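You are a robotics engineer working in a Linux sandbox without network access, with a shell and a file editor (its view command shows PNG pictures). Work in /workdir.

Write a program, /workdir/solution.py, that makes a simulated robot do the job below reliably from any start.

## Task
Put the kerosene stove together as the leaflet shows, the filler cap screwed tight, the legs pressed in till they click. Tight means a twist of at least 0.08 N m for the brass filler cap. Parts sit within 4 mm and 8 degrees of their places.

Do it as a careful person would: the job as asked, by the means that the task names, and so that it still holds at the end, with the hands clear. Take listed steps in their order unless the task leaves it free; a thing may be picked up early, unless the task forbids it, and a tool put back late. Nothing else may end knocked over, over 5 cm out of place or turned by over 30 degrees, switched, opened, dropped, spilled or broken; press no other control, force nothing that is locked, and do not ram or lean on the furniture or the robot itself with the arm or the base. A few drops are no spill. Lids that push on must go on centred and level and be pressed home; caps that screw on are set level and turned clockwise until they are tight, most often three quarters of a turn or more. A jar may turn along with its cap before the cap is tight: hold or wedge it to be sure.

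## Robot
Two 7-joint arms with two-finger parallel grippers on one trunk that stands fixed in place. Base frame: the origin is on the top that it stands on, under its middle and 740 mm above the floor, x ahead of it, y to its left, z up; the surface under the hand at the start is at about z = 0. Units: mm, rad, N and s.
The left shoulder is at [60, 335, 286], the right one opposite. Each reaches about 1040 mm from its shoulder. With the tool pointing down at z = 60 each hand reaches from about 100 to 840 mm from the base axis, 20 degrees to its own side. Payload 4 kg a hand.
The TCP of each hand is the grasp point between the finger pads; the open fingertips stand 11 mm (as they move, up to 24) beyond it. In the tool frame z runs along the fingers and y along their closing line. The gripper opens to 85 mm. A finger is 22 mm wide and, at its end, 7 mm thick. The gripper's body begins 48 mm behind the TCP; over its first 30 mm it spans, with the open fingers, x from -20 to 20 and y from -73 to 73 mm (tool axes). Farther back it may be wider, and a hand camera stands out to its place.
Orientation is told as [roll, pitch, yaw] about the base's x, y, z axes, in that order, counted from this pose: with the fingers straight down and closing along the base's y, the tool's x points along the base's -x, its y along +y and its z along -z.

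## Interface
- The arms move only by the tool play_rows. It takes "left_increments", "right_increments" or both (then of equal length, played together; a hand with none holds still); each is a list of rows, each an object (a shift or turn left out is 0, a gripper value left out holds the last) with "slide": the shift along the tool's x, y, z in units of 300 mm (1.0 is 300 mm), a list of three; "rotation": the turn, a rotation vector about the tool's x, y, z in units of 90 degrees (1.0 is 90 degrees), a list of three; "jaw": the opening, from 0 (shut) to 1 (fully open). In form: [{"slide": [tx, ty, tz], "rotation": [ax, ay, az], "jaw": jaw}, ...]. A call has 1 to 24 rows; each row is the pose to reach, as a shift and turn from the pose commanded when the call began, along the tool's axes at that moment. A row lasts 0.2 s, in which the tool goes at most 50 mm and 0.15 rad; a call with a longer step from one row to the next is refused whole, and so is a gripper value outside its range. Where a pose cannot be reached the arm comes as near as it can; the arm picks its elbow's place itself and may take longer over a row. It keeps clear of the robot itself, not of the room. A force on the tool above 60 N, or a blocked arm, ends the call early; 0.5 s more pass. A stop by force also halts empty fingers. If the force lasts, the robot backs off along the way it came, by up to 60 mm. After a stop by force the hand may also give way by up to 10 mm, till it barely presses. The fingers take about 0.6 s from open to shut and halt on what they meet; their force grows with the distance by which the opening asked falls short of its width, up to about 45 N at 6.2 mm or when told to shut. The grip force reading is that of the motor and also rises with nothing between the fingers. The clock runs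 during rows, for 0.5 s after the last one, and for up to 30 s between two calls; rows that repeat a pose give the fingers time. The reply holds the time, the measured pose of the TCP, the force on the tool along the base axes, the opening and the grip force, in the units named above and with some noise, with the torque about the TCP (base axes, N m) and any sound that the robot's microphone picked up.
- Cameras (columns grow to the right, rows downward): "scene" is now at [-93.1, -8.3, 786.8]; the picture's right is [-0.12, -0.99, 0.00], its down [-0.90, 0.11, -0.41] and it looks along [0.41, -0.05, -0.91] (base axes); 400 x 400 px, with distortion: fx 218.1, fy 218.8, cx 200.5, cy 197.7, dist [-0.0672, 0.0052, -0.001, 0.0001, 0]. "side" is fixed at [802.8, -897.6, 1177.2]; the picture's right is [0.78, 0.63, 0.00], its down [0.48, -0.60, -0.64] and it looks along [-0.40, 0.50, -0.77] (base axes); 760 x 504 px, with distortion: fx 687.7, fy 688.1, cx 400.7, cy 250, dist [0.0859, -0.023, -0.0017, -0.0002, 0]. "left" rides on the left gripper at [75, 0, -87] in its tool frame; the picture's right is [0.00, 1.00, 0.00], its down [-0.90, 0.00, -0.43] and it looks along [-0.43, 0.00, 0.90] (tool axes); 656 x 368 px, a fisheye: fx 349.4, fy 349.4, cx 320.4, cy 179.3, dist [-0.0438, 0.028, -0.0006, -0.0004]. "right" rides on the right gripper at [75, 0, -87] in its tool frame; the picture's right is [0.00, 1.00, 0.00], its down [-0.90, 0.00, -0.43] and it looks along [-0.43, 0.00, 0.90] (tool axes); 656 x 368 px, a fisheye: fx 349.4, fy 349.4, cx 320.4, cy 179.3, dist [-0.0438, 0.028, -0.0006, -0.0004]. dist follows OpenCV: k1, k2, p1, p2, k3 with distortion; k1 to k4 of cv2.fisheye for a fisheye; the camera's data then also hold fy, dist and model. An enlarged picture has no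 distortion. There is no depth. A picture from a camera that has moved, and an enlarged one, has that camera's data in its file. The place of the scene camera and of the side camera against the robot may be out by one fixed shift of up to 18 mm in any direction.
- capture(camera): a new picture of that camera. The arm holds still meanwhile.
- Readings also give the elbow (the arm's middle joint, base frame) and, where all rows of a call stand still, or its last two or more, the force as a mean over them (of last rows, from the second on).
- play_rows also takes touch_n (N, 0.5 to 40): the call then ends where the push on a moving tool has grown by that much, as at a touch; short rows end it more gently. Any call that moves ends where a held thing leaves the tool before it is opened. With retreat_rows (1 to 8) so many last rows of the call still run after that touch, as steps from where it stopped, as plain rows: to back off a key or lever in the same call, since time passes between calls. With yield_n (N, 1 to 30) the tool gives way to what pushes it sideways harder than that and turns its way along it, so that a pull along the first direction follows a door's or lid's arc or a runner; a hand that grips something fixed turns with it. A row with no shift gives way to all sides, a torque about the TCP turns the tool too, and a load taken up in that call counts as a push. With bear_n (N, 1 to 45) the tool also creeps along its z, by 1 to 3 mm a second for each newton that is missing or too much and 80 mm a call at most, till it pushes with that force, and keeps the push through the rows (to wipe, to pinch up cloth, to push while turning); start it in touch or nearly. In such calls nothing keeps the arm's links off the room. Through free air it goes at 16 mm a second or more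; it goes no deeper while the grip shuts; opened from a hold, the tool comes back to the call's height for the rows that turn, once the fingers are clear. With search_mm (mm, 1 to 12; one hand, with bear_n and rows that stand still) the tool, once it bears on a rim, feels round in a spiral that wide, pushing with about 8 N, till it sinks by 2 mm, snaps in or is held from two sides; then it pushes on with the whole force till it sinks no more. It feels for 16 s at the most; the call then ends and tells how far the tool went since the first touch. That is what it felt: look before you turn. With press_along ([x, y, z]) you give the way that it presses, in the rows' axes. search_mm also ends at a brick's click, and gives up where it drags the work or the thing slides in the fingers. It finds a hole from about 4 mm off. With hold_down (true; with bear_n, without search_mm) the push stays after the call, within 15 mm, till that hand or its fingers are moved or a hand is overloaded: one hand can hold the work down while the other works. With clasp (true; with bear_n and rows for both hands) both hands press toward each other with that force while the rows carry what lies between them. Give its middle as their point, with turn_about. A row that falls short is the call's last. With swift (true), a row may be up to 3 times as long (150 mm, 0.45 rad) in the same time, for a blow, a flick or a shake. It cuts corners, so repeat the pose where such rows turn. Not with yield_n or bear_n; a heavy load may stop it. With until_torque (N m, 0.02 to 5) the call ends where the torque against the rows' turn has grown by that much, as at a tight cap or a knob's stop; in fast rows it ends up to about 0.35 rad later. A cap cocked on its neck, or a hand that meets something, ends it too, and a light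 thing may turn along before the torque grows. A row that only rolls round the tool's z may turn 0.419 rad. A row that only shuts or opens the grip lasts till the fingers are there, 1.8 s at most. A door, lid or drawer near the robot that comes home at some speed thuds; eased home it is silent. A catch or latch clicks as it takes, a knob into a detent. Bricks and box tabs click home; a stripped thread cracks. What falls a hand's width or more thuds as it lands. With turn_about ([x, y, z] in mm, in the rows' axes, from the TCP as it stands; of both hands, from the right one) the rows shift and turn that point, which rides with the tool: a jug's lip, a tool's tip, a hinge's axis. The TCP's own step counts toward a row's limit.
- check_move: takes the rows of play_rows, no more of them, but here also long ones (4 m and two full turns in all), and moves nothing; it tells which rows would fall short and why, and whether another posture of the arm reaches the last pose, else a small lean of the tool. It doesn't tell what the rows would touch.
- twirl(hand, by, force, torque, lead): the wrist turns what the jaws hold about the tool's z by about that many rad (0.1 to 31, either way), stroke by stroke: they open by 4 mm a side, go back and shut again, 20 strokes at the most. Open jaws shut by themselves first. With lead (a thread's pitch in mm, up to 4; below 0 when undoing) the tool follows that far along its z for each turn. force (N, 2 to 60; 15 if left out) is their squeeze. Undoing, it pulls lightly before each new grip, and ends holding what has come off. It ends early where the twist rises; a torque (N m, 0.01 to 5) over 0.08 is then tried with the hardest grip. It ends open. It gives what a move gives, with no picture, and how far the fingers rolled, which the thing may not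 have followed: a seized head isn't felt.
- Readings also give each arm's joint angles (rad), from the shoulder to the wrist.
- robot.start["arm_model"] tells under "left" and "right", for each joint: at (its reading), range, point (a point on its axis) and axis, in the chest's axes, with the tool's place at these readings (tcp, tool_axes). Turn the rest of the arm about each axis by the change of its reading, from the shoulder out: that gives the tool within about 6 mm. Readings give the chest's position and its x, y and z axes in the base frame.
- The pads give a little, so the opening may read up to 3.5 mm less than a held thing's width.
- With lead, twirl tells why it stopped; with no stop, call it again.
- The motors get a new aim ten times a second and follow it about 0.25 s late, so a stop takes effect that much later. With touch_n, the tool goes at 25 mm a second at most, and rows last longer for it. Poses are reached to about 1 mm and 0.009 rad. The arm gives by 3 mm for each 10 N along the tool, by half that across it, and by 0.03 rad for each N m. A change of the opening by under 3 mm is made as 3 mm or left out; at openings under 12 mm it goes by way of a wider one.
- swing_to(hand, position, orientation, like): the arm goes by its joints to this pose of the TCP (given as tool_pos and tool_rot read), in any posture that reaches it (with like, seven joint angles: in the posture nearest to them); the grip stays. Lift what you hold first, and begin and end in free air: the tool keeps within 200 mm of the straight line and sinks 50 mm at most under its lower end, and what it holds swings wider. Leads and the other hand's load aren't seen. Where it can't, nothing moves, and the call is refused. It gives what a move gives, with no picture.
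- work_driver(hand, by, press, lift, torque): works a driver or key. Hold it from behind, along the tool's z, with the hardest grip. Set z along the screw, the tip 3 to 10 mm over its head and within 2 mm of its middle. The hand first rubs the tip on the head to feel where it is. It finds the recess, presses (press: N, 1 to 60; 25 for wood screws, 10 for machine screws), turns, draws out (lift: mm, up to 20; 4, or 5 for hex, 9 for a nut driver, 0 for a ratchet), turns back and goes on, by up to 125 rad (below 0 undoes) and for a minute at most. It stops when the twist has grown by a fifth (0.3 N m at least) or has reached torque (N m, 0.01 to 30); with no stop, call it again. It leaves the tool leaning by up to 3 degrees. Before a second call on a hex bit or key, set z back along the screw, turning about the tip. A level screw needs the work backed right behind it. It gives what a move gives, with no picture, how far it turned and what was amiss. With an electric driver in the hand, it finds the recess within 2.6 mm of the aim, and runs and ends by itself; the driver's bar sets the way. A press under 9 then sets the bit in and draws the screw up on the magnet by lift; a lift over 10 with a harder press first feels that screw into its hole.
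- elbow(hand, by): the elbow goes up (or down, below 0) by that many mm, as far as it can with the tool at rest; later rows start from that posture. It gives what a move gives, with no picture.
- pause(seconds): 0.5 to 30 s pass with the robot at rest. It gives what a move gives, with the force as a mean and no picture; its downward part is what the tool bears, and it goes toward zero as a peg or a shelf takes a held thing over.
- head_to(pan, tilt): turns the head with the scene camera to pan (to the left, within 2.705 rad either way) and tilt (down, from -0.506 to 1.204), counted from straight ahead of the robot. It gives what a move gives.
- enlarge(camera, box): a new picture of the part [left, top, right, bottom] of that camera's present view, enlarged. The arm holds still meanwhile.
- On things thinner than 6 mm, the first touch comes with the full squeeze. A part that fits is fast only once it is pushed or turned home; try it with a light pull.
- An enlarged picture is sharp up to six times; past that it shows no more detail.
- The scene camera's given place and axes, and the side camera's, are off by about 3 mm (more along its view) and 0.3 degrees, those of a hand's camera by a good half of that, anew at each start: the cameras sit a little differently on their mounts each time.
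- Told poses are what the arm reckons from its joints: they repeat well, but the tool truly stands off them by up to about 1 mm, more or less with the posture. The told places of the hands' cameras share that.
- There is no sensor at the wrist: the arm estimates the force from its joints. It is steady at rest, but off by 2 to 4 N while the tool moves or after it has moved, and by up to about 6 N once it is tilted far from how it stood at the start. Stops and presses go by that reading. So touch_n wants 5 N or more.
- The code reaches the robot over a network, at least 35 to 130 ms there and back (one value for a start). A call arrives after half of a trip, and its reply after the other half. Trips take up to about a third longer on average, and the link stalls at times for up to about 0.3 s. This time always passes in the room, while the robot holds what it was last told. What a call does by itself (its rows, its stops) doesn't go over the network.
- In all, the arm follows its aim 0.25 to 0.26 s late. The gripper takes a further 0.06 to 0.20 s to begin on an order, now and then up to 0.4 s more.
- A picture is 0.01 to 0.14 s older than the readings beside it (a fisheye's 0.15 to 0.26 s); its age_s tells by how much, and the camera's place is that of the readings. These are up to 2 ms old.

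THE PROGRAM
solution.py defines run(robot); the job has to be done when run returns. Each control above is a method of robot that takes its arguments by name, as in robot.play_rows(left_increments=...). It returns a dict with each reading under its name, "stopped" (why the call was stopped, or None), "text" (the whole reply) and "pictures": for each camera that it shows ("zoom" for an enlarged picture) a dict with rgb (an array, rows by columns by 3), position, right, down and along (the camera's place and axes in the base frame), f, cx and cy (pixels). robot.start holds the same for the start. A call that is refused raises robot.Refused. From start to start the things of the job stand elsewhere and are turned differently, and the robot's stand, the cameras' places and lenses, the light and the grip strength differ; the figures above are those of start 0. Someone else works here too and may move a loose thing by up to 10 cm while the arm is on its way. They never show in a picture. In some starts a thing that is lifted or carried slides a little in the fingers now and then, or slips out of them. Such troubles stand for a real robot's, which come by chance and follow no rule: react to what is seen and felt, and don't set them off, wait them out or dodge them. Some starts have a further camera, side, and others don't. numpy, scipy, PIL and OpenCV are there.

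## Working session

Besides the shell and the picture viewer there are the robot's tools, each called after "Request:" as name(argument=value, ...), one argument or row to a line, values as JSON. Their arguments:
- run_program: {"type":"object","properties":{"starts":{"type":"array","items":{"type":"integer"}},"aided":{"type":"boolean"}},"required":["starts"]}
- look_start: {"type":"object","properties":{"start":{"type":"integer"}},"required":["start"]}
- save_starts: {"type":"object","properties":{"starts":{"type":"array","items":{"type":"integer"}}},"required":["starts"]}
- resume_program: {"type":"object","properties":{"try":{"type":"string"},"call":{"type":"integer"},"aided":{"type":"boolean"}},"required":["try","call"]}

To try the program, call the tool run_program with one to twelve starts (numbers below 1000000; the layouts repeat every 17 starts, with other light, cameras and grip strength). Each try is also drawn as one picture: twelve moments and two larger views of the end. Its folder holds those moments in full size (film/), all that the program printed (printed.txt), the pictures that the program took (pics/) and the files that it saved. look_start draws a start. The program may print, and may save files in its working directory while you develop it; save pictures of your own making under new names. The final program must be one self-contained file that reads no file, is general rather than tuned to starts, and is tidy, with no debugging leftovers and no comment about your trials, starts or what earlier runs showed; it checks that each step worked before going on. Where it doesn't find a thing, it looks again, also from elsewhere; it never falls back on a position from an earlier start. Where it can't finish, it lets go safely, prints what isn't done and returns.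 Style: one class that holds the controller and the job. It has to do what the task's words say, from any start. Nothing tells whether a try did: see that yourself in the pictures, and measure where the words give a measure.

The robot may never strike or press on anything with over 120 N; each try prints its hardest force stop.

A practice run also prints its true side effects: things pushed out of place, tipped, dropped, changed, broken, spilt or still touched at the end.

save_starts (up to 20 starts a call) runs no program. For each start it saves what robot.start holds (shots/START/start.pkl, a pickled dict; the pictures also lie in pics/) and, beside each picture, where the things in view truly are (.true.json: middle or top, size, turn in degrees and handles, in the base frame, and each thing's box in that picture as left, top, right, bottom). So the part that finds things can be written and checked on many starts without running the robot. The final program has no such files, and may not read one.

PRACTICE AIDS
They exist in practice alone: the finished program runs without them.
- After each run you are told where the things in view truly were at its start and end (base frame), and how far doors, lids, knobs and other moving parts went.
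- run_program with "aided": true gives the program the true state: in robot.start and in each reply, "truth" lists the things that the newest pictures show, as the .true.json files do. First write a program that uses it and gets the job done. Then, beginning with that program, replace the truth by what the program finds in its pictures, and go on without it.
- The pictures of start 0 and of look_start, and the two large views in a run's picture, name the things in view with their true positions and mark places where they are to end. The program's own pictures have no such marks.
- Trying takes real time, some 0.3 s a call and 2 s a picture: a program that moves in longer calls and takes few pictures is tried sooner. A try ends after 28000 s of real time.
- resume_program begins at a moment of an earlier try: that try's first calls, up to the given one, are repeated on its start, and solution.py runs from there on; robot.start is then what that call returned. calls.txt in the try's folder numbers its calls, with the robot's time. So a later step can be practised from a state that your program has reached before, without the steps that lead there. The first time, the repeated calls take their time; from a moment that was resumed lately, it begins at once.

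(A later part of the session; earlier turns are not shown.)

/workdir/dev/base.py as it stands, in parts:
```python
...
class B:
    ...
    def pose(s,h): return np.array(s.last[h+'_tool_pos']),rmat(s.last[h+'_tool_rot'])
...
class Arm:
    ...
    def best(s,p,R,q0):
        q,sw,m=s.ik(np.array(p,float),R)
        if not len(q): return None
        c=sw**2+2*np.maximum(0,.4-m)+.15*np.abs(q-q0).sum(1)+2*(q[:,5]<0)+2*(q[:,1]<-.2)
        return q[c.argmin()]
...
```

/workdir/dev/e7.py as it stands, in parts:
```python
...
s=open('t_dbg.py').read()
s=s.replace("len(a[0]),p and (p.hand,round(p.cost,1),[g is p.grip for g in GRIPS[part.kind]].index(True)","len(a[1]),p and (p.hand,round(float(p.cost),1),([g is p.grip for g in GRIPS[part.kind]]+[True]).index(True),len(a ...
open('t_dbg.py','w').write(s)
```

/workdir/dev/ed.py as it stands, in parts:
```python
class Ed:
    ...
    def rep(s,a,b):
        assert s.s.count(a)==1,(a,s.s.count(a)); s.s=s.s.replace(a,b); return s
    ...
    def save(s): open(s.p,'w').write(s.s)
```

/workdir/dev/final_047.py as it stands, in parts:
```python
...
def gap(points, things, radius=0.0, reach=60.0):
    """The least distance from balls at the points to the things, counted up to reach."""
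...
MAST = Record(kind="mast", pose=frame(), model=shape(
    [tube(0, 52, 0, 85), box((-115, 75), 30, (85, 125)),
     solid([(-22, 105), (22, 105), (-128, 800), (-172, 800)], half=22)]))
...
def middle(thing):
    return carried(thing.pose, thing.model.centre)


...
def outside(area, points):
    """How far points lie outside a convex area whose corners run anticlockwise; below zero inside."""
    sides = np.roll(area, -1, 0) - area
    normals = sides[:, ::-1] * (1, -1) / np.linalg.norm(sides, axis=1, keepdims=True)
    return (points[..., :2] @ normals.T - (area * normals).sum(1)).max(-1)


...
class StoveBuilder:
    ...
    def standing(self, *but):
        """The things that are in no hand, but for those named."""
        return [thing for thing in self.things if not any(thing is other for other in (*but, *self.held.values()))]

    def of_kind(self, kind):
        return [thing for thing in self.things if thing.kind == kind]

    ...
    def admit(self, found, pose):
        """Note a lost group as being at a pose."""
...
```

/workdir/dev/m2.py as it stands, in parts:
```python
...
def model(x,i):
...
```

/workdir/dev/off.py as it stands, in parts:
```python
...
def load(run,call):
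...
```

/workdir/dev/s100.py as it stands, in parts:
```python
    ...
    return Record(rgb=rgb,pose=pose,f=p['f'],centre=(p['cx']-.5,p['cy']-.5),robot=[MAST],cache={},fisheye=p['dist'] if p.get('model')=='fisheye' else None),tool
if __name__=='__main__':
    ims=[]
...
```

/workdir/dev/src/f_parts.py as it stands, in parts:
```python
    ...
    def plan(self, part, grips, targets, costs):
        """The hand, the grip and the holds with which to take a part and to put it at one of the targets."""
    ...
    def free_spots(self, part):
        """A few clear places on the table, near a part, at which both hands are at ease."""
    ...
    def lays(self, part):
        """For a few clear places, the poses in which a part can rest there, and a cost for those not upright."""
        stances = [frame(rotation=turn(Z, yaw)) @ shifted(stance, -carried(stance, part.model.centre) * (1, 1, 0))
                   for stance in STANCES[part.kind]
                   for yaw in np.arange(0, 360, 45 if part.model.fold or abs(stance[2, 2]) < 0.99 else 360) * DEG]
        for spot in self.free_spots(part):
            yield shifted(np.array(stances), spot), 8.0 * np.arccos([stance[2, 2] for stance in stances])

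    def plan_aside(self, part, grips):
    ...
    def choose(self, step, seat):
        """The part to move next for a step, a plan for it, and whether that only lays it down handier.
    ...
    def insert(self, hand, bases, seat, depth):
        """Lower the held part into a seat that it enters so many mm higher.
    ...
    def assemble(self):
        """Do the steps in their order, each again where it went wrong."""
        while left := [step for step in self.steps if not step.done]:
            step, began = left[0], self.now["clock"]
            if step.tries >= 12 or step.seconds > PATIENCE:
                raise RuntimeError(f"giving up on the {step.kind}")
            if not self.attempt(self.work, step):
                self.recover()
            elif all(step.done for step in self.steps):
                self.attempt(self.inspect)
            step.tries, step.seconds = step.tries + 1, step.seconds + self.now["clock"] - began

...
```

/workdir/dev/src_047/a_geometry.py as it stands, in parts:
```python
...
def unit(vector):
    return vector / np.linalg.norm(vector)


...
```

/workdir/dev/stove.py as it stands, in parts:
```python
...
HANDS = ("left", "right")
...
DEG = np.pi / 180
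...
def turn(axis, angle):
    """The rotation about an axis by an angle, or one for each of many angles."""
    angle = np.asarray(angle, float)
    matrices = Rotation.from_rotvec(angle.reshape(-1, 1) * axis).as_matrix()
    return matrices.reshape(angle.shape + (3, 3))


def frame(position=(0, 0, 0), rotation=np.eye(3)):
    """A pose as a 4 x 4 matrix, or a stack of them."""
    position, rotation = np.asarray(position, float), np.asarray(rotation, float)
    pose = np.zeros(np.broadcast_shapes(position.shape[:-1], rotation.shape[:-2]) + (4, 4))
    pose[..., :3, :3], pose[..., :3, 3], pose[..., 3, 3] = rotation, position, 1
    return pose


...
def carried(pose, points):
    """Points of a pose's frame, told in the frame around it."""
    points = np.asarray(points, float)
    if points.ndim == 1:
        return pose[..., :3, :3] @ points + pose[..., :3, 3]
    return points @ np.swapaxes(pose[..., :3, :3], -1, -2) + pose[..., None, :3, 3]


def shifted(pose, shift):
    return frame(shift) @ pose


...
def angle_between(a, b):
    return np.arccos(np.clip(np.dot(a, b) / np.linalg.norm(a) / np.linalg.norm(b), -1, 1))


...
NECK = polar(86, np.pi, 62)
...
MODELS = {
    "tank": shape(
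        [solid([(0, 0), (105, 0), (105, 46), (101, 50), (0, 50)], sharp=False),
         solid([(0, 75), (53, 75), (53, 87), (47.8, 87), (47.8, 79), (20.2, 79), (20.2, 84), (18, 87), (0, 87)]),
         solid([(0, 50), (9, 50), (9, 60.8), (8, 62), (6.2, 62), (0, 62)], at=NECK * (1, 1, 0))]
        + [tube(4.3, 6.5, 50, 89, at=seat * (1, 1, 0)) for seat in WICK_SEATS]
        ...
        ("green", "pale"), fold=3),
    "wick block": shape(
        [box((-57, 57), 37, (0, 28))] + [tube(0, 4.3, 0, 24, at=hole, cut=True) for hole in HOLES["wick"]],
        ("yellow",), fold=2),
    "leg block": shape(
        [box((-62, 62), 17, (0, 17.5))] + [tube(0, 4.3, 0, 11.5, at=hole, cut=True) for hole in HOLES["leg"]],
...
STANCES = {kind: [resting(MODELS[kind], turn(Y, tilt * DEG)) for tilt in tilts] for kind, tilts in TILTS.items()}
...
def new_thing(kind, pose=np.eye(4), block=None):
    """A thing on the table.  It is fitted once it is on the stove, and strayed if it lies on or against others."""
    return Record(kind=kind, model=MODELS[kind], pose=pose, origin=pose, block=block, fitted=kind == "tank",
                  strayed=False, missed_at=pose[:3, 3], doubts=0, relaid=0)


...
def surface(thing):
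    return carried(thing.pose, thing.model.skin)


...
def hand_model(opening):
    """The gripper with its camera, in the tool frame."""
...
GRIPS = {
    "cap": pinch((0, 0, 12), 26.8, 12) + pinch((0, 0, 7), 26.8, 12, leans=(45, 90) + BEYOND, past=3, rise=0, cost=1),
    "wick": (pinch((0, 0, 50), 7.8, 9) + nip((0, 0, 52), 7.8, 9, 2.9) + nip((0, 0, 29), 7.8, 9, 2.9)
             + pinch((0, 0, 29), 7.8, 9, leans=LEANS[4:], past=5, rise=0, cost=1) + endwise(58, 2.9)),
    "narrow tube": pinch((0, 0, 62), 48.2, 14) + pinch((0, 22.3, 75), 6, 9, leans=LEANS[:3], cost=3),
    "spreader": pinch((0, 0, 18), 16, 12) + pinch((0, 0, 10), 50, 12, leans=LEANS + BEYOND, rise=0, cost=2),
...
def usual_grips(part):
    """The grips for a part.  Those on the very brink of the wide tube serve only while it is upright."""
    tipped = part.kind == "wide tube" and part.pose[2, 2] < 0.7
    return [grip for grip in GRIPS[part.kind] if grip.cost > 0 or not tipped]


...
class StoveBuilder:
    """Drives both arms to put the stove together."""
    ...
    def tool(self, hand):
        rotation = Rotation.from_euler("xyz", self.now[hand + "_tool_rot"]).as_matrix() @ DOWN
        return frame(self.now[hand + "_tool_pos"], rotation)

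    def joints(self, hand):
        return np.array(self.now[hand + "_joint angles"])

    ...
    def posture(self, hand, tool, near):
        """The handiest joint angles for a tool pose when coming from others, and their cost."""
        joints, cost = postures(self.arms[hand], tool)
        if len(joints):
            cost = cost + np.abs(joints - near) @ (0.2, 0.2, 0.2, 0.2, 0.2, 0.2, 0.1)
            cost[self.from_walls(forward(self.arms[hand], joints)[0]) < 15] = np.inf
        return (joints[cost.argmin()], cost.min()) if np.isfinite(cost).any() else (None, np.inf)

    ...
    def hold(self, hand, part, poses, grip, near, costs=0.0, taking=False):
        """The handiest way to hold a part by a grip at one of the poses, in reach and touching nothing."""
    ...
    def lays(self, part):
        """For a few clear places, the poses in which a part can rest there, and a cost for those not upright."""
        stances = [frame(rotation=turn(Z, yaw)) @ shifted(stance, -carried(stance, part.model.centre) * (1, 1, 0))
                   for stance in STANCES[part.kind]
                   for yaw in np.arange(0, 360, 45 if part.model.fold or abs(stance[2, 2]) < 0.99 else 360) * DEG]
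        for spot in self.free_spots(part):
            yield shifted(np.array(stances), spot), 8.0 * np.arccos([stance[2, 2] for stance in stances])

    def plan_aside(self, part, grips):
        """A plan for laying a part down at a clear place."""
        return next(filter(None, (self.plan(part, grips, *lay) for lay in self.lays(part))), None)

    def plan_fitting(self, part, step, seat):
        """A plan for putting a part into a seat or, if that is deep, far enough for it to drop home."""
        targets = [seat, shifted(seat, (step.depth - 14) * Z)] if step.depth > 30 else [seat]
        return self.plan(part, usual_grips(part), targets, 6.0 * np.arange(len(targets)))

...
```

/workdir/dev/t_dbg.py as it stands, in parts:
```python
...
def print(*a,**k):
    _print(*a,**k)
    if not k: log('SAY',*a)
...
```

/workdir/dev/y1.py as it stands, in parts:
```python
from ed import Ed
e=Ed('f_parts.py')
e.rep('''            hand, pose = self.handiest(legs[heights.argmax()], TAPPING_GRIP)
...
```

View /tmp/r120.png

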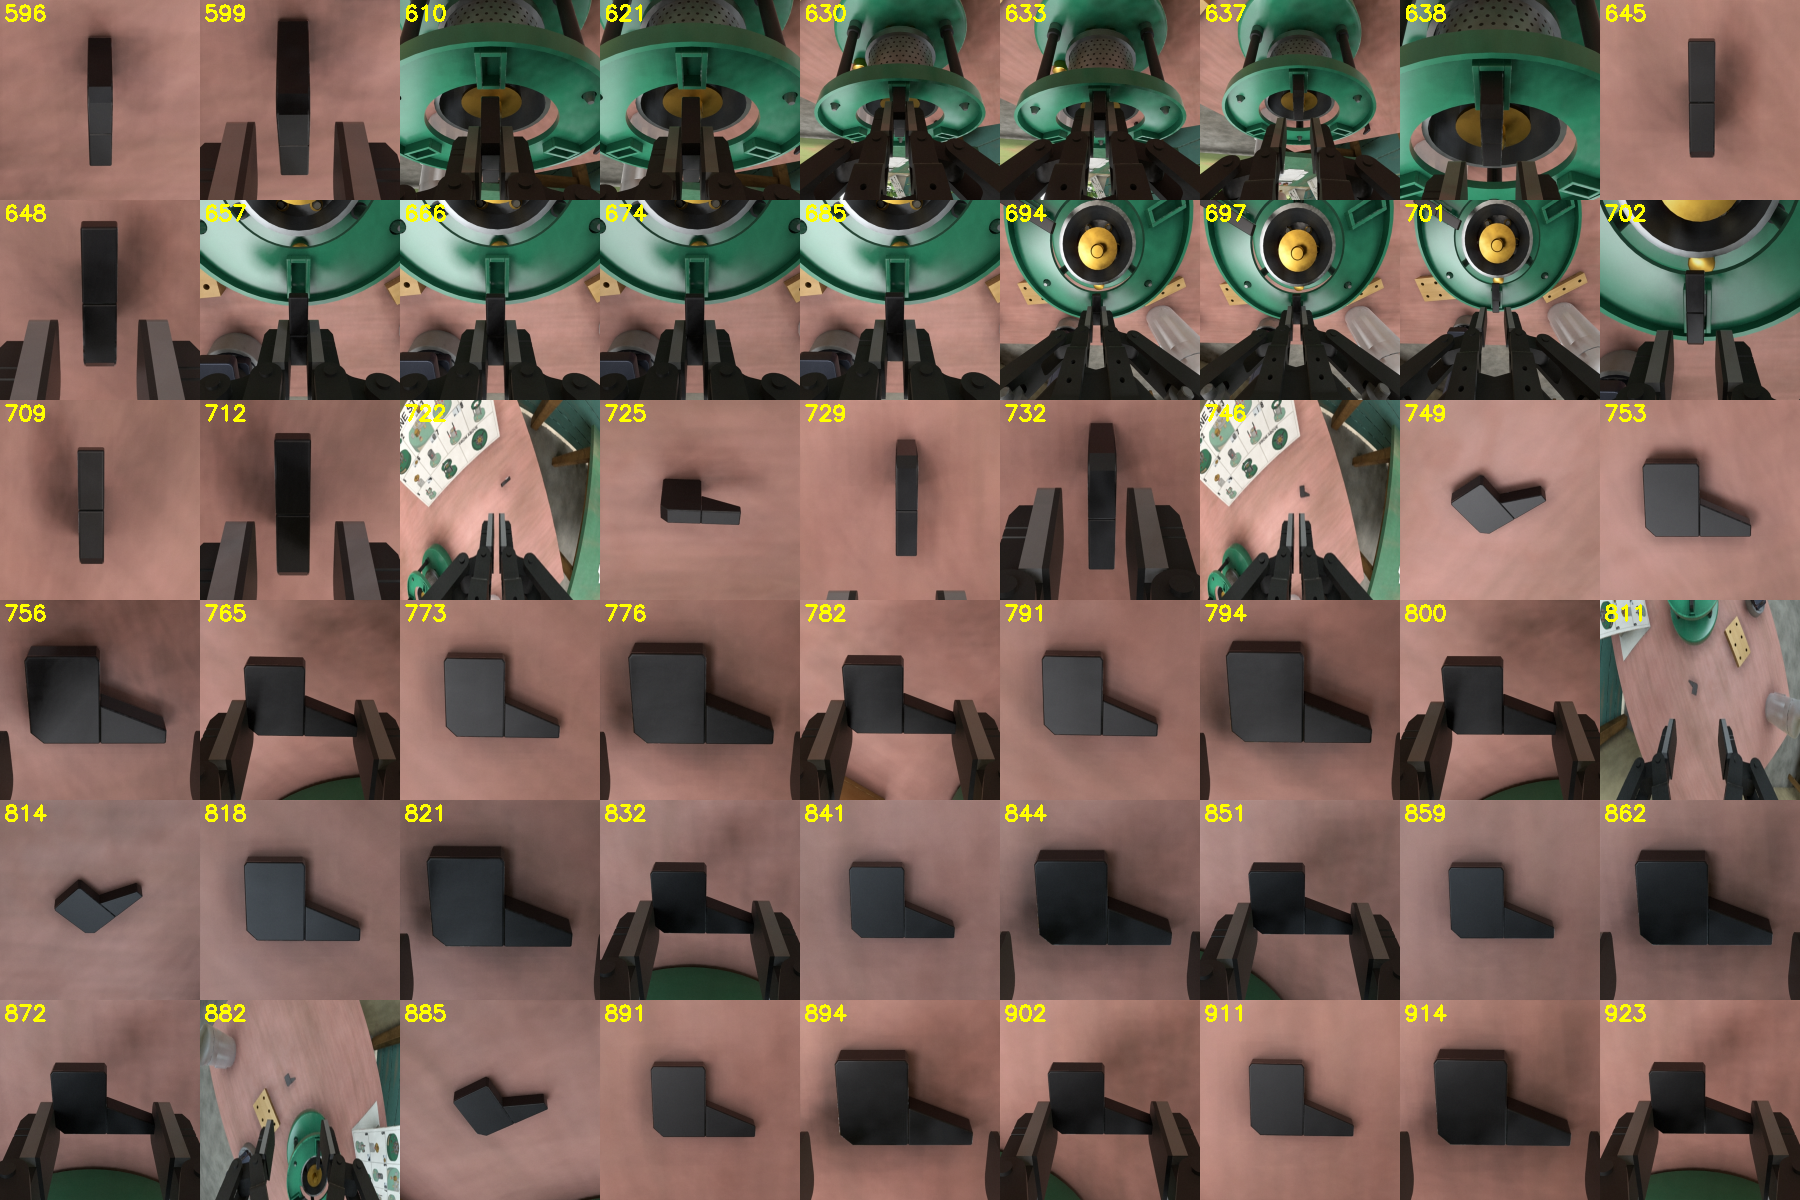

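Request:
save_starts(
  starts=[120],
)

```text
shots/120: start.pkl, pics/000_scene.true.json, pics/000_right.true.json, pics/000_left.true.json, pics/000_side.true.json
```

```bash
cd /workdir/dev; cat > s120.py <<'E'
from off import *
import json
class R: pass
rob=R(); rob.start=pickle.load(open('/workdir/shots/120/start.pkl','rb'))
def world():
    b=StoveBuilder(rob)
    b.tank.pose=frame((292,-113,0),turn(Z,0*DEG)); b.things=[b.tank]
    for step in b.steps[:16]:
        seat=b.seat(step)
        if step.kind=='cap': seat=b.tank.pose@frame(NECK-12*Z)
        step.part=new_thing(step.kind,seat); step.part.fitted=True; step.done=True; b.things.append(step.part)
    for kind,x,y,yaw in (('leaflet',580,-403,-4),('leg block',161,-307,-56),('wick block',163,66,-84)):
        b.things.append(new_thing(kind,frame((x,y,0),turn(Z,yaw*DEG))))
    b.calibrated=set(HANDS); return b
def flat(c,yaw,k):
    st=frame(rotation=turn(Z,yaw*DEG))@STANCES['rest'][k]; st=shifted(st,(np.array(c)-carried(st,MODELS['rest'].centre))*(1,1,0)); return new_thing('rest',st)
def desc(p,part):
    if not p: return None
    return (p.hand,round(float(p.cost),1),[g is p.grip for g in GRIPS['rest']].index(True),p.grip.width,'tilts',round(angle_between(p.take.tool[:3,2],-Z)/DEG),round(angle_between(p.put.tool[:3,2],-Z)/DEG),'put up',round(p.put.pose[2,2],2),p.put.pose[:3,3].round())
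if __name__=='__main__':
    print([s[2,:3].round(2) for s in STANCES['rest']])
    for k in (3,4):
        for dz in (0,-0.8,0.8):
            b=world(); part=flat((303,91,0),179,k); part.pose=shifted(part.pose,dz*Z); b.things.append(part); step=b.steps[16]
            t=time.time(); print(k,dz,'fit',desc(b.plan_fitting(part,step,b.seat(step)),part),'aside',desc(b.plan_aside(part,usual_grips(part)),part),round(time.time()-t,1))
E
python3 s120.py
```

```text
[array([0., 0., 1.]), array([0.75, 0.  , 0.66]), array([-1.,  0.,  0.]), array([0., 1., 0.]), array([ 0., -1.,  0.]), array([-0.,  0., -1.])]
3 0 fit ('left', 14.5, 38, 43, 'tilts', 10, 80, 'put up', np.float64(1.0), array([ 327., -174.,  182.])) aside ('right', 11.3, 40, 43, 'tilts', 30, 60, 'put up', np.float64(1.0), array([409.,  72.,   0.])) 5.2
3 -0.8 fit ('left', 14.5, 38, 43, 'tilts', 10, 80, 'put up', np.float64(1.0), array([ 327., -174.,  182.])) aside ('right', 11.3, 40, 43, 'tilts', 30, 60, 'put up', np.float64(1.0), array([409.,  72.,   0.])) 5.1
3 0.8 fit ('left', 14.5, 38, 43, 'tilts', 10, 80, 'put up', np.float64(1.0), array([ 327., -174.,  182.])) aside ('right', 11.3, 40, 43, 'tilts', 30, 60, 'put up', np.float64(1.0), array([409.,  72.,   0.])) 5.1
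4 0 fit None aside ('right', 15.7, 46, 43, 'tilts', 0, 0, 'put up', np.float64(0.0), array([391.,  79.,   4.])) 2.5
4 -0.8 fit None aside ('right', 15.7, 46, 43, 'tilts', 0, 0, 'put up', np.float64(0.0), array([391.,  79.,   4.])) 2.5
4 0.8 fit None aside ('right', 15.7, 46, 43, 'tilts', 0, 0, 'put up', np.float64(0.0), array([391.,  79.,   4.])) 2.4
```

```bash
cd /workdir/dev; cat > s120b.py <<'E'
from s120 import *
for k in (3,4):
    b=world(); part=flat((303,91,0),179,k); b.things.append(part); lay=next(b.lays(part))
    print('stance',k,part.pose[:3,3],surface(part)[:,2].min(),surface(part)[:,2].max())
    for i,g in enumerate(GRIPS['rest']):
        if g.width<20: continue
        tool=part.pose@g.tool; tilt=angle_between(tool[:3,2],-Z)/DEG
        if tilt>70: continue
        low=carried(tool,hand_model(round(g.width)).skin)[:,2].min()
        out=[]
        for hand in HANDS:
            take=b.hold(hand,part,[part.pose],g,b.joints(hand),taking=True); put=None
            if take:
                db=b.posture(hand,shifted(take.tool,110*take.way),take.joints)[0]
                put=b.hold(hand,part,lay[0],g,db,lay[1])
            out.append((take and round(float(take.cost),1),put and (round(float(put.cost),1),round(float(put.pose[2,2]),1))))
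        print(i,g.width,'cost %.1f tilt %d low %.2f cam z %.2f'%(g.cost,tilt,low,tool[2,0]),'upright: tilt %d cam %.2f'%(angle_between(g.tool[:3,2],-Z)/DEG,g.tool[2,0]),out)
E
python3 s120b.py; grep -n -A8 "^def tool_pose" src/*.py
```

```text
stance 3 [292.24  76.19   4.45] 0.0 8.90000000000001
37 43 cost 2.0 tilt 0 low 0.95 cam z 0.00 upright: tilt 89 cam 1.00 [(1.4, (12.8, 0.0)), (1.0, (12.7, 0.0))]
38 43 cost 2.3 tilt 9 low 0.95 cam z -0.17 upright: tilt 80 cam 0.98 [(2.9, (13.6, 0.0)), (1.7, (13.5, 0.0))]
39 43 cost 2.7 tilt 19 low 0.95 cam z -0.34 upright: tilt 70 cam 0.94 [(4.3, (6.5, 1.0)), (2.4, (7.4, 1.0))]
40 43 cost 3.0 tilt 29 low 0.95 cam z -0.50 upright: tilt 59 cam 0.87 [(7.2, (5.7, 1.0)), (3.1, (5.2, 1.0))]
41 43 cost 3.4 tilt 44 low 0.95 cam z -0.71 upright: tilt 45 cam 0.71 [(None, None), (None, None)]
47 43 cost 2.0 tilt 0 low -4.55 cam z 0.00 upright: tilt 89 cam 1.00 [(None, None), (None, None)]
48 43 cost 2.3 tilt 9 low -4.55 cam z -0.17 upright: tilt 80 cam 0.98 [(None, None), (None, None)]
49 43 cost 2.7 tilt 19 low -4.55 cam z -0.34 upright: tilt 70 cam 0.94 [(None, None), (None, None)]
50 43 cost 3.0 tilt 29 low -4.55 cam z -0.50 upright: tilt 59 cam 0.87 [(None, None), (None, None)]
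51 43 cost 3.4 tilt 44 low -4.55 cam z -0.71 upright: tilt 45 cam 0.71 [(None, None), (None, None)]
52 43 cost 3.7 tilt 59 low -30.37 cam z -0.87 upright: tilt 29 cam 0.50 [(None, None), (None, None)]
59 30 cost 4.0 tilt 0 low 1.55 cam z 0.00 upright: tilt 90 cam 0.00 [(0.9, (12.8, 0.0)), (1.2, (12.7, 0.0))]
103 43 cost 3.4 tilt 44 low 0.95 cam z 0.71 upright: tilt 45 cam -0.71 [(None, None), (None, None)]
104 43 cost 3.0 tilt 29 low 0.95 cam z 0.50 upright: tilt 59 cam -0.87 [(7.5, (15.6, 0.0)), (3.1, (15.0, 0.0))]
105 43 cost 2.7 tilt 19 low 0.95 cam z 0.34 upright: tilt 70 cam -0.94 [(4.1, (14.5, 0.0)), (2.3, (14.3, 0.0))]
106 43 cost 2.3 tilt 9 low 0.95 cam z 0.17 upright: tilt 80 cam -0.98 [(2.6, (13.6, 0.0)), (1.7, (13.6, 0.0))]
107 43 cost 2.0 tilt 0 low 0.95 cam z 0.00 upright: tilt 89 cam -1.00 [(1.1, (12.8, 0.0)), (0.7, (12.7, 0.0))]
114 43 cost 3.7 tilt 59 low -4.55 cam z 0.87 upright: tilt 29 cam -0.50 [(None, None), (None, None)]
115 43 cost 3.4 tilt 44 low -4.55 cam z 0.71 upright: tilt 45 cam -0.71 [(None, None), (None, None)]
116 43 cost 3.0 tilt 29 low -4.55 cam z 0.50 upright: tilt 59 cam -0.87 [(None, None), (None, None)]
117 43 cost 2.7 tilt 19 low -4.55 cam z 0.34 upright: tilt 70 cam -0.94 [(None, None), (None, None)]
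118 43 cost 2.3 tilt 9 low -4.55 cam z 0.17 upright: tilt 80 cam -0.98 [(None, None), (None, None)]
119 43 cost 2.0 tilt 0 low -4.55 cam z 0.00 upright: tilt 89 cam -1.00 [(None, None), (None, None)]
121 30 cost 4.0 tilt 0 low 1.55 cam z 0.00 upright: tilt 90 cam 0.00 [(1.2, (12.8, 0.0)), (0.9, (12.7, 0.0))]
stance 4 [292.76 106.18   4.45] 0.0 8.90000000000001
42 43 cost 3.4 tilt 44 low 0.95 cam z 0.71 upright: tilt 45 cam -0.71 [(None, None), (None, None)]
43 43 cost 3.0 tilt 29 low 0.95 cam z 0.50 upright: tilt 59 cam -0.87 [(None, None), (None, None)]
44 43 cost 2.7 tilt 19 low 0.95 cam z 0.34 upright: tilt 70 cam -0.94 [(None, None), (None, None)]
45 43 cost 2.3 tilt 9 low 0.95 cam z 0.17 upright: tilt 80 cam -0.98 [(1.8, (13.5, 0.0)), (1.9, (13.5, 0.0))]
46 43 cost 2.0 tilt 0 low 0.95 cam z 0.00 upright: tilt 89 cam -1.00 [(1.2, (12.7, 0.0)), (1.0, (12.7, 0.0))]
53 43 cost 3.7 tilt 59 low -4.55 cam z 0.87 upright: tilt 29 cam -0.50 [(None, None), (None, None)]
54 43 cost 3.4 tilt 44 low -4.55 cam z 0.71 upright: tilt 45 cam -0.71 [(None, None), (None, None)]
55 43 cost 3.0 tilt 29 low -4.55 cam z 0.50 upright: tilt 59 cam -0.87 [(None, None), (None, None)]
56 43 cost 2.7 tilt 19 low -4.55 cam z 0.34 upright: tilt 70 cam -0.94 [(None, None), (None, None)]
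57 43 cost 2.3 tilt 9 low -4.55 cam z 0.17 upright: tilt 80 cam -0.98 [(None, None), (None, None)]
58 43 cost 2.0 tilt 0 low -4.55 cam z 0.00 upright: tilt 89 cam -1.00 [(None, None), (None, None)]
60 30 cost 4.0 tilt 0 low 1.55 cam z 0.00 upright: tilt 90 cam 0.00 [(0.9, (12.8, 0.0)), (1.2, (12.7, 0.0))]
98 43 cost 2.0 tilt 0 low 0.95 cam z 0.00 upright: tilt 89 cam 1.00 [(None, None), (None, None)]
99 43 cost 2.3 tilt 9 low 0.95 cam z -0.17 upright: tilt 80 cam 0.98 [(None, None), (None, None)]
100 43 cost 2.7 tilt 19 low 0.95 cam z -0.34 upright: tilt 70 cam 0.94 [(None, None), (None, None)]
101 43 cost 3.0 tilt 29 low 0.95 cam z -0.50 upright: tilt 59 cam 0.87 [(None, None), (None, None)]
102 43 cost 3.4 tilt 44 low 0.95 cam z -0.71 upright: tilt 45 cam 0.71 [(None, None), (None, None)]
108 43 cost 2.0 tilt 0 low -4.55 cam z 0.00 upright: tilt 89 cam 1.00 [(None, None), (None, None)]
109 43 cost 2.3 tilt 9 low -4.55 cam z -0.17 upright: tilt 80 cam 0.98 [(None, None), (None, None)]
110 43 cost 2.7 tilt 19 low -4.55 cam z -0.34 upright: tilt 70 cam 0.94 [(None, None), (None, None)]
111 43 cost 3.0 tilt 29 low -4.55 cam z -0.50 upright: tilt 59 cam 0.87 [(None, None), (None, None)]
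112 43 cost 3.4 tilt 44 low -4.55 cam z -0.71 upright: tilt 45 cam 0.71 [(None, None), (None, None)]
113 43 cost 3.7 tilt 59 low -30.37 cam z -0.87 upright: tilt 29 cam 0.50 [(None, None), (None, None)]
120 30 cost 4.0 tilt 0 low 1.55 cam z -0.00 upright: tilt 90 cam 0.00 [(1.2, (12.8, 0.0)), (0.9, (12.7, 0.0))]
src/c_arm.py:75:def tool_pose(position, yaw, lean=0.0):
src/c_arm.py-76-    """The tool pointing down with its camera looking toward yaw, its fingers leaning that way."""
src/c_arm.py-77-    return frame(position, turn(Z, yaw) @ turn(Y, -lean) @ DOWN)
```

```bash
cd /workdir/dev; nproc; free -g | head -2; ls ../shots | tr '\n' ' '; echo; grep -l "choose(" *.py | grep -v -E "final|stove|t_"; ls -d ../runs/03[46]* | while read d; do echo $d $(grep -E "CHECKPOINT .* step (0|1|7|8|9|10|13|16) .* try 1 " $d/log.txt | awk '{printf "%s:%s ",$4,$2}'); done
```

```text
2
               total        used        free      shared  buff/cache   available
Mem:               3           0           3           0           0           3
0 1 10 100 11 113 12 120 13 14 15 16 2 3 4 5 6 7 8 9 
pl.py
x13.py
x14.py
x3.py
x8.py
../runs/034_start29 0:95 1:165 7:320 8:341 9:365 10:389 13:504 16:583
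../runs/034_start31 0:102 1:172 7:316 8:339 9:368 10:409 13:525 16:611
../runs/034_start33 0:99 1:173 7:322 8:343 9:367 10:391 13:496 16:575
../runs/034_start34 0:93 1:168 7:313 8:335 9:362 10:384 13:499 16:578
../runs/034_start35 0:103 1:181 7:330 8:353 9:379 10:400 13:518 16:598
../runs/034_start36 0:97 1:168 7:313 8:337 9:382 10:408 13:517 16:614
../runs/034_start37 0:96 1:167 7:314 8:341 9:365 10:395 13:518 16:603
../runs/034_start38 0:92 1:170 7:319 8:343 9:367 10:391 13:507 16:604
../runs/036_start42 0:97 1:174 7:321 8:344 9:368 10:392 13:504 16:604
../runs/036_start45 0:98 1:172 7:318 8:343 9:366 10:391 13:501 16:580
../runs/036_start57 0:99 1:180 7:343 8:367 9:418 10:458 13:576 16:655
../runs/036_start59 0:90 1:163 7:314 8:338 9:363 10:387 13:498 16:593
../runs/036_start60 0:101 1:199 7:353 8:376 9:399 10:424 13:534 16:628
../runs/036_start61 0:106 1:266 7:407 8:429 9:455 10:479 13:604 16:685
../runs/036_start62 0:98 1:168 7:317 8:342 9:367 10:410 13:566 16:667
../runs/036_start64 0:95 1:167 7:310 8:334 9:356 10:377 13:488 16:569
```

```bash
cd /workdir/dev; cat > relay.py <<'E'
import sys,importlib.util
spec=importlib.util.spec_from_file_location('stove',sys.argv[1]); stove=importlib.util.module_from_spec(spec); sys.modules['stove']=stove; spec.loader.exec_module(stove)
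from off import *
import os,io,contextlib
runs=sorted(glob.glob('/workdir/runs/03[46]*'))
def cks(d):
    return {int(m[2]):int(m[1]) for m in re.finditer(r'CHECKPOINT (\d+) step (\d+) \D+ try 1 ',open(d+'/log.txt').read())}
STEP=[16,16,16,16,0,3,7,8,9,11]
for seed in (eval(sys.argv[2])):
    r=np.random.default_rng(seed); d=runs[r.integers(len(runs))]; k=STEP[seed%len(STEP)]
    b=load(os.path.basename(d),cks(d)[k]); step=b.steps[k]; b.shunned=[]
    loose=[t for t in b.of_kind(step.kind) if not t.fitted]; part=loose[0]
    b.things=[t for t in b.things if not any(t is o for o in loose[1:])]
    sts=[s for s in STANCES[part.kind] if s[2,2]<0.9]
    if part.kind=='rest': sts=sts+sts[2:4]*2
    for _ in range(999):
        c=middle(part)+(middle(b.tank)-middle(part))*r.uniform(0,1)+r.normal(0,50,3)
        st=frame(rotation=turn(Z,r.uniform(0,7)))@sts[r.integers(len(sts))]; st=shifted(st,(c-carried(st,part.model.centre))*(1,1,0))
        t=Record(model=part.model,pose=st)
        if outside(b.table,c)<-40 and gap(surface(t),[MAST,*b.standing(part),*(p[0] for p in b.pillars.values())])>4: break
    part.pose=st; part.block=None; part.relaid=0; part.strayed=False; hist=[]; t0=time.time(); ok=False
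    for n in range(10):
        try: p,plan,aside=b.choose(step,b.seat(step))
        except RuntimeError:
            s=b.lost[-1]; b.admit(s,s.pose); hist.append('X')
            if hist[-2:]==['X','X'] or len(hist)==1: break
            continue
        if not aside: ok=True; hist.append('fit%d'%(angle_between(plan.put.tool[:3,2],-Z)/DEG)); break
        hist.append(('o' if p is not part else '')+'%d'%(np.arccos(np.clip(plan.put.pose[2,2],-1,1))/DEG)); p.pose=plan.put.pose; p.relaid+=1
    print(seed,os.path.basename(d),part.kind,'tilt %d'%(np.arccos(np.clip(st[2,2],-1,1))/DEG),c[:2].round(),'OK' if ok else 'FAIL',' '.join(hist),'%.0fs'%(time.time()-t0),flush=True)
E
cp final_047.py /tmp/old.py
cat > /tmp/e51.py <<'E'
import sys; sys.path.insert(0,'/workdir/dev')
from ed import Ed
e=Ed('f_parts.py')
e.rep('''        """For a few clear places, the poses in which a part can rest there, and a cost for those not upright."""
''','''        """For a few clear places, the poses in which a part can rest there, and their costs.

        Upright is best.  Else it had better lie turned well away from how it lies now, which is found unhandy.
        """
''')
e.rep('''        for spot in self.free_spots(part):
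            yield shifted(np.array(stances), spot), 8.0 * np.arccos([stance[2, 2] for stance in stances])
''','''        axes = np.array(stances)[:, :3, 2]
        unturned = np.linalg.norm(axes[:, :2], axis=1) - axes[:, :2] @ (turn(Z, 135 * DEG) @ part.pose[:3, 2])[:2]
        for spot in self.free_spots(part):
            yield shifted(np.array(stances), spot), 8.0 * np.arccos(axes[:, 2]) + 3 * unturned
''')
e.save()
E
python3 /tmp/e51.py; cat src/*.py > /tmp/new.py
export OMP_NUM_THREADS=1 OPENBLAS_NUM_THREADS=1
(timeout 560 python3 relay.py /tmp/old.py "range(200)" > /tmp/relay_old.txt 2>&1 &) ; timeout 560 python3 relay.py /tmp/new.py "range(200)" > /tmp/relay_new.txt 2>&1; wc -l /tmp/relay_*.txt; awk 'NF>10 || /FAIL/ || /Error/' /tmp/relay_old.txt | head -40; echo; awk 'NF>10 || /FAIL/ || /Error/' /tmp/relay_new.txt | head -40
```

```text
  51 /tmp/relay_new.txt
  39 /tmp/relay_old.txt
  90 total
0 036_start61 rest tilt 89 [ 136. -351.] FAIL X 11s
1 034_start38 rest tilt 180 [ 124. -138.] FAIL 89 89 89 X 89 89 89 X 89 89 67s
2 036_start61 rest tilt 89 [  91. -472.] OK 0 fit0 2s
3 036_start60 rest tilt 48 [ 264. -356.] OK fit15 1s
4 036_start59 cap tilt 179 [321. 243.] OK 89 0 fit0 18s
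6 034_start38 narrow tube tilt 89 [276. 424.] OK 0 fit0 5s
7 036_start64 spreader tilt 138 [589. 194.] OK 138 138 fit90 16s
8 036_start59 wide tube tilt 89 [399. 277.] OK 0 fit0 18s
9 034_start37 leg tilt 91 [ 595. -152.] OK fit70 10s
10 036_start60 rest tilt 89 [ 202. -328.] OK 89 0 fit0 7s
11 034_start33 rest tilt 89 [ 364. -253.] OK fit44 2s
12 036_start45 rest tilt 180 [ 279. -431.] FAIL 180 89 89 X 89 89 89 X 89 89 38s
13 036_start62 rest tilt 180 [ 306. -155.] FAIL 180 180 180 X 180 180 180 X 180 180 52s
14 034_start33 cap tilt 179 [227. 106.] OK 180 89 fit59 16s
16 036_start42 narrow tube tilt 89 [412. 185.] OK 0 fit0 10s
17 036_start59 spreader tilt 180 [229. 362.] OK 138 138 fit90 18s
18 036_start62 wide tube tilt 89 [403. 167.] OK 0 fit0 16s
19 036_start45 leg tilt 91 [ 286. -181.] OK fit89 15s
20 036_start62 rest tilt 89 [ 366. -162.] OK 0 fit0 8s
21 034_start35 rest tilt 89 [ 249. -396.] FAIL X 9s
22 036_start60 rest tilt 89 [ 176. -377.] FAIL 89 89 89 X 89 89 89 X 89 89 27s
23 034_start29 rest tilt 89 [ 277. -244.] OK 0 fit0 6s
24 034_start37 cap tilt 89 [330.  54.] OK 0 fit0 7s
26 036_start61 narrow tube tilt 89 [484. -32.] OK 0 fit0 9s
27 034_start29 spreader tilt 180 [362. 238.] FAIL 138 138 138 X 138 138 138 X 138 138 39s
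28 036_start57 wide tube tilt 89 [362. 476.] OK 0 fit0 13s
29 036_start62 leg tilt 91 [ 261. -129.] OK fit69 12s
30 034_start31 rest tilt 89 [ 226. -242.] OK 0 fit0 5s
31 036_start42 rest tilt 89 [ 409. -463.] OK 0 fit0 7s
32 036_start62 rest tilt 180 [ 319. -155.] OK 180 89 fit69 18s
33 036_start62 rest tilt 89 [ 331. -142.] OK 0 fit0 4s
34 034_start31 cap tilt 89 [445. 103.] OK 0 fit0 5s
36 034_start37 narrow tube tilt 89 [ 55. 136.] OK fit44 5s
37 034_start33 spreader tilt 180 [377. 253.] OK 138 138 138 fit89 18s
38 034_start34 wide tube tilt 89 [490. 165.] OK 0 fit0 18s

0 036_start61 rest tilt 89 [ 136. -351.] FAIL X 11s
1 034_start38 rest tilt 180 [ 124. -138.] OK 89 89 fit60 18s
2 036_start61 rest tilt 89 [  91. -472.] OK 0 fit0 2s
3 036_start60 rest tilt 48 [ 264. -356.] OK fit15 1s
4 036_start59 cap tilt 179 [321. 243.] OK 89 0 fit0 18s
6 034_start38 narrow tube tilt 89 [276. 424.] OK 0 fit0 4s
7 036_start64 spreader tilt 138 [589. 194.] OK 138 138 fit89 14s
8 036_start59 wide tube tilt 89 [399. 277.] OK 0 fit0 16s
9 034_start37 leg tilt 91 [ 595. -152.] OK fit70 11s
10 036_start60 rest tilt 89 [ 202. -328.] OK 89 0 fit0 5s
11 034_start33 rest tilt 89 [ 364. -253.] OK fit44 2s
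12 036_start45 rest tilt 180 [ 279. -431.] OK 180 89 89 fit44 21s
13 036_start62 rest tilt 180 [ 306. -155.] FAIL 180 180 180 X 180 180 180 X 180 180 52s
14 034_start33 cap tilt 179 [227. 106.] OK 180 89 fit59 15s
16 036_start42 narrow tube tilt 89 [412. 185.] OK 0 fit0 9s
17 036_start59 spreader tilt 180 [229. 362.] OK 138 138 fit90 18s
18 036_start62 wide tube tilt 89 [403. 167.] OK 0 fit0 15s
19 036_start45 leg tilt 91 [ 286. -181.] OK fit89 16s
20 036_start62 rest tilt 89 [ 366. -162.] OK 0 fit0 8s
21 034_start35 rest tilt 89 [ 249. -396.] FAIL X 10s
22 036_start60 rest tilt 89 [ 176. -377.] OK 89 0 fit0 13s
23 034_start29 rest tilt 89 [ 277. -244.] OK 0 fit0 6s
24 034_start37 cap tilt 89 [330.  54.] OK 0 fit0 7s
26 036_start61 narrow tube tilt 89 [484. -32.] OK 0 fit0 9s
27 034_start29 spreader tilt 180 [362. 238.] OK 138 138 fit90 11s
28 036_start57 wide tube tilt 89 [362. 476.] OK 0 fit0 12s
29 036_start62 leg tilt 91 [ 261. -129.] OK fit69 13s
30 034_start31 rest tilt 89 [ 226. -242.] OK 0 fit0 5s
31 036_start42 rest tilt 89 [ 409. -463.] OK 0 fit0 6s
32 036_start62 rest tilt 180 [ 319. -155.] OK 180 89 fit69 18s
33 036_start62 rest tilt 89 [ 331. -142.] OK 0 fit0 4s
34 034_start31 cap tilt 89 [445. 103.] OK 0 fit0 5s
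36 034_start37 narrow tube tilt 89 [ 55. 136.] OK fit44 4s
37 034_start33 spreader tilt 180 [377. 253.] OK 138 138 fit90 14s
38 034_start34 wide tube tilt 89 [490. 165.] OK 0 fit0 17s
40 036_start42 rest tilt 89 [ 409. -266.] OK 0 fit0 9s
41 036_start57 rest tilt 89 [ 158. -157.] OK 0 fit0 9s
42 034_start31 rest tilt 89 [ 313. -180.] OK 89 0 fit0 9s
43 036_start42 rest tilt 89 [ 352. -471.] OK 0 fit0 3s
44 036_start57 cap tilt 89 [185. 477.] OK 89 89 0 fit0 28s
```

```bash
cd /workdir/dev; cat > /tmp/e52.py <<'E'
import sys; sys.path.insert(0,'/workdir/dev')
from ed import Ed
e=Ed('f_parts.py')
e.rep('''        axes = np.array(stances)[:, :3, 2]
        unturned = np.linalg.norm(axes[:, :2], axis=1) - axes[:, :2] @ (turn(Z, 135 * DEG) @ part.pose[:3, 2])[:2]
        for spot in self.free_spots(part):
            yield shifted(np.array(stances), spot), 8.0 * np.arccos(axes[:, 2]) + 3 * unturned
''','''        stances, level = np.array(stances), 2 if abs(part.pose[2, 2]) < 0.9 else 0
        tilts, turned = np.arccos(stances[:, 2, 2]), turn(Z, 135 * DEG) @ part.pose[:3, level]
        costs = 8.0 * tilts + 3 * (tilts > 0.1) * (1 - stances[:, :2, level] @ unit(turned[:2]))
        for spot in self.free_spots(part):
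            yield shifted(stances, spot), costs
''')
e.rep("step.tries >= 12","step.tries >= 24")
e.save()
E
python3 /tmp/e52.py; cat src/*.py > /tmp/new.py; grep -A3 "^def unit" src/a_geometry.py; grep FAIL /tmp/relay_new.txt
python3 - <<'E'
s=open('relay.py').read()
s=s.replace("    print(seed,","    near=min(([gap(surface(Record(model=part.model,pose=st)),[t],reach=200),getattr(t,'kind','pillar')] for t in [MAST,*b.standing(part),*(p[0] for p in b.pillars.values())]),key=lambda x:x[0])\n    print(seed,'[%s %d]'%(near[1].replace(' ','_'),min(near[0],200)),")
open('relay.py','w').write(s)
E
export OMP_NUM_THREADS=1 OPENBLAS_NUM_THREADS=1
(timeout 570 python3 relay.py /tmp/new.py "[0,13,21,1,12,22,27]+list(range(51,200,2))" > /tmp/relay_a.txt 2>&1 &) ; timeout 570 python3 relay.py /tmp/new.py "range(52,200,2)" > /tmp/relay_b.txt 2>&1; wc -l /tmp/relay_[ab].txt; cat /tmp/relay_[ab].txt | grep -v -E "OK (0 )?fit[0-7]"
```

```text
def unit(vector):
    return vector / np.linalg.norm(vector)


0 036_start61 rest tilt 89 [ 136. -351.] FAIL X 11s
13 036_start62 rest tilt 180 [ 306. -155.] FAIL 180 180 180 X 180 180 180 X 180 180 52s
21 034_start35 rest tilt 89 [ 249. -396.] FAIL X 10s
  42 /tmp/relay_a.txt
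  44 /tmp/relay_b.txt
  86 total
0 [arm 14] 036_start61 rest tilt 89 [ 136. -351.] FAIL X 10s
13 [tank 23] 036_start62 rest tilt 180 [ 306. -155.] OK 180 89 fit59 24s
21 [leg_block 39] 034_start35 rest tilt 89 [ 249. -396.] FAIL X 8s
1 [leg_block 86] 034_start38 rest tilt 180 [ 124. -138.] OK 89 89 fit60 16s
12 [leg_block 154] 036_start45 rest tilt 180 [ 279. -431.] OK 180 89 89 fit69 22s
22 [arm 50] 036_start60 rest tilt 89 [ 176. -377.] OK 89 0 fit0 15s
27 [wide_tube 82] 034_start29 spreader tilt 180 [362. 238.] OK 138 138 138 fit90 16s
55 [wick_block 16] 036_start64 wick tilt 89 [230. 171.] OK fit80 3s
57 [wide_tube 5] 034_start31 spreader tilt 180 [352. 264.] OK 138 138 138 X 138 138 fit90 37s
59 [leg_block 7] 036_start60 leg tilt 91 [ 270. -222.] OK 91 fit89 12s
63 [mast 74] 034_start38 rest tilt 89 [151. -42.] OK 89 fit45 9s
67 [wick_block 71] 036_start60 spreader tilt 138 [427. 326.] OK 138 138 138 X 138 138 138 fit89 42s
69 [leg_block 4] 034_start29 leg tilt 91 [219. -95.] OK fit80 7s
75 [tank 5] 036_start57 wick tilt 89 [303. 242.] OK 89 fit90 19s
77 [tank 44] 034_start29 spreader tilt 180 [439. 121.] OK 138 138 fit90 12s
79 [rest 24] 034_start31 leg tilt 91 [ 219. -217.] OK fit90 21s
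83 [leaflet 44] 036_start59 rest tilt 89 [ 380. -407.] OK 89 89 fit80 9s
85 [tank 28] 036_start59 wick tilt 89 [147. 100.] OK fit89 7s
87 [tank 37] 036_start45 spreader tilt 180 [372. 156.] OK 138 138 138 X 138 138 fit89 32s
89 [leg_block 7] 036_start61 leg tilt 91 [ 240. -313.] OK 91 fit90 25s
91 [leaflet 89] 036_start59 rest tilt 89 [ 348. -343.] OK 89 0 fit0 9s
93 [leaflet 73] 036_start64 rest tilt 89 [ 423. -126.] OK 89 0 fit0 8s
95 [tank 7] 034_start38 wick tilt 89 [227. 221.] OK fit89 2s
97 [wick_block 26] 034_start33 spreader tilt 180 [343. 190.] OK 138 138 138 X 138 138 fit89 28s
99 [leg_block 8] 036_start64 leg tilt 91 [262. -73.] OK fit89 15s
105 [wick_block 36] 034_start35 wick tilt 89 [247.  71.] OK fit80 6s
107 [wide_tube 54] 034_start31 spreader tilt 180 [272. 283.] OK 138 138 fit89 14s
115 [tank 23] 036_start57 wick tilt 89 [289. 291.] OK fit90 3s
117 [wick_block 109] 034_start33 spreader tilt 180 [315. 435.] OK 138 138 138 X 138 138 138 fit90 31s
119 [tank 14] 034_start37 leg tilt 91 [ 434. -184.] OK 91 fit80 35s
54 [wick_block 31] 034_start35 cap tilt 89 [234. 132.] OK 89 89 0 fit0 16s
60 [leaflet 185] 034_start33 rest tilt 89 [ 321. -498.] OK 89 0 fit0 4s
64 [spreader 73] 036_start42 cap tilt 180 [173. 417.] OK 89 89 fit45 10s
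72 [leaflet 67] 036_start64 rest tilt 89 [ 435. -503.] OK 89 0 fit0 12s
74 [narrow_tube 40] 034_start34 cap tilt 179 [321. 142.] OK 179 89 fit44 23s
80 [leg_block 83] 036_start62 rest tilt 89 [ 243. -378.] OK 89 0 fit0 17s
82 [tank 12] 036_start59 rest tilt 89 [362. -90.] FAIL X 11s
84 [wick_block 14] 036_start57 cap tilt 180 [179. 368.] OK 89 fit44 11s
90 [tank 74] 036_start57 rest tilt 89 [248. -58.] OK 89 0 fit0 12s
92 [arm 12] 034_start38 rest tilt 89 [   5. -262.] FAIL X 10s
94 [wick_block 37] 034_start29 cap tilt 180 [279. 195.] OK 89 89 89 X 89 0 fit0 28s
100 [tank 30] 036_start60 rest tilt 89 [ 306. -133.] OK 89 0 fit0 5s
102 [tank 9] 034_start38 rest tilt 89 [323. -33.] FAIL X 13s
104 [tank 12] 036_start59 cap tilt 180 [227. 142.] OK 180 89 89 fit44 24s
110 [tank 85] 036_start45 rest tilt 89 [ 358. -215.] OK 89 0 fit0 11s
112 [tank 20] 034_start34 rest tilt 48 [ 195. -129.] FAIL X 17s
114 [wick_block 70] 034_start33 cap tilt 180 [254. 386.] OK 89 89 89 fit59 17s
120 [arm 67] 034_start36 rest tilt 89 [ 168. -411.] FAIL X 9s
122 [leg_block 66] 036_start61 rest tilt 180 [ 140. -455.] OK 180 180 89 fit70 18s
124 [tank 16] 036_start62 cap tilt 180 [384. 115.] OK 89 89 0 fit0 18s
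130 [leaflet 78] 036_start59 rest tilt 180 [ 342. -400.] OK 180 89 89 fit69 16s
132 [tank 25] 036_start61 rest tilt 89 [ 160. -239.] FAIL X 12s
134 [wick_block 32] 036_start60 cap tilt 180 [239. 171.] OK 180 89 89 fit45 23s
```

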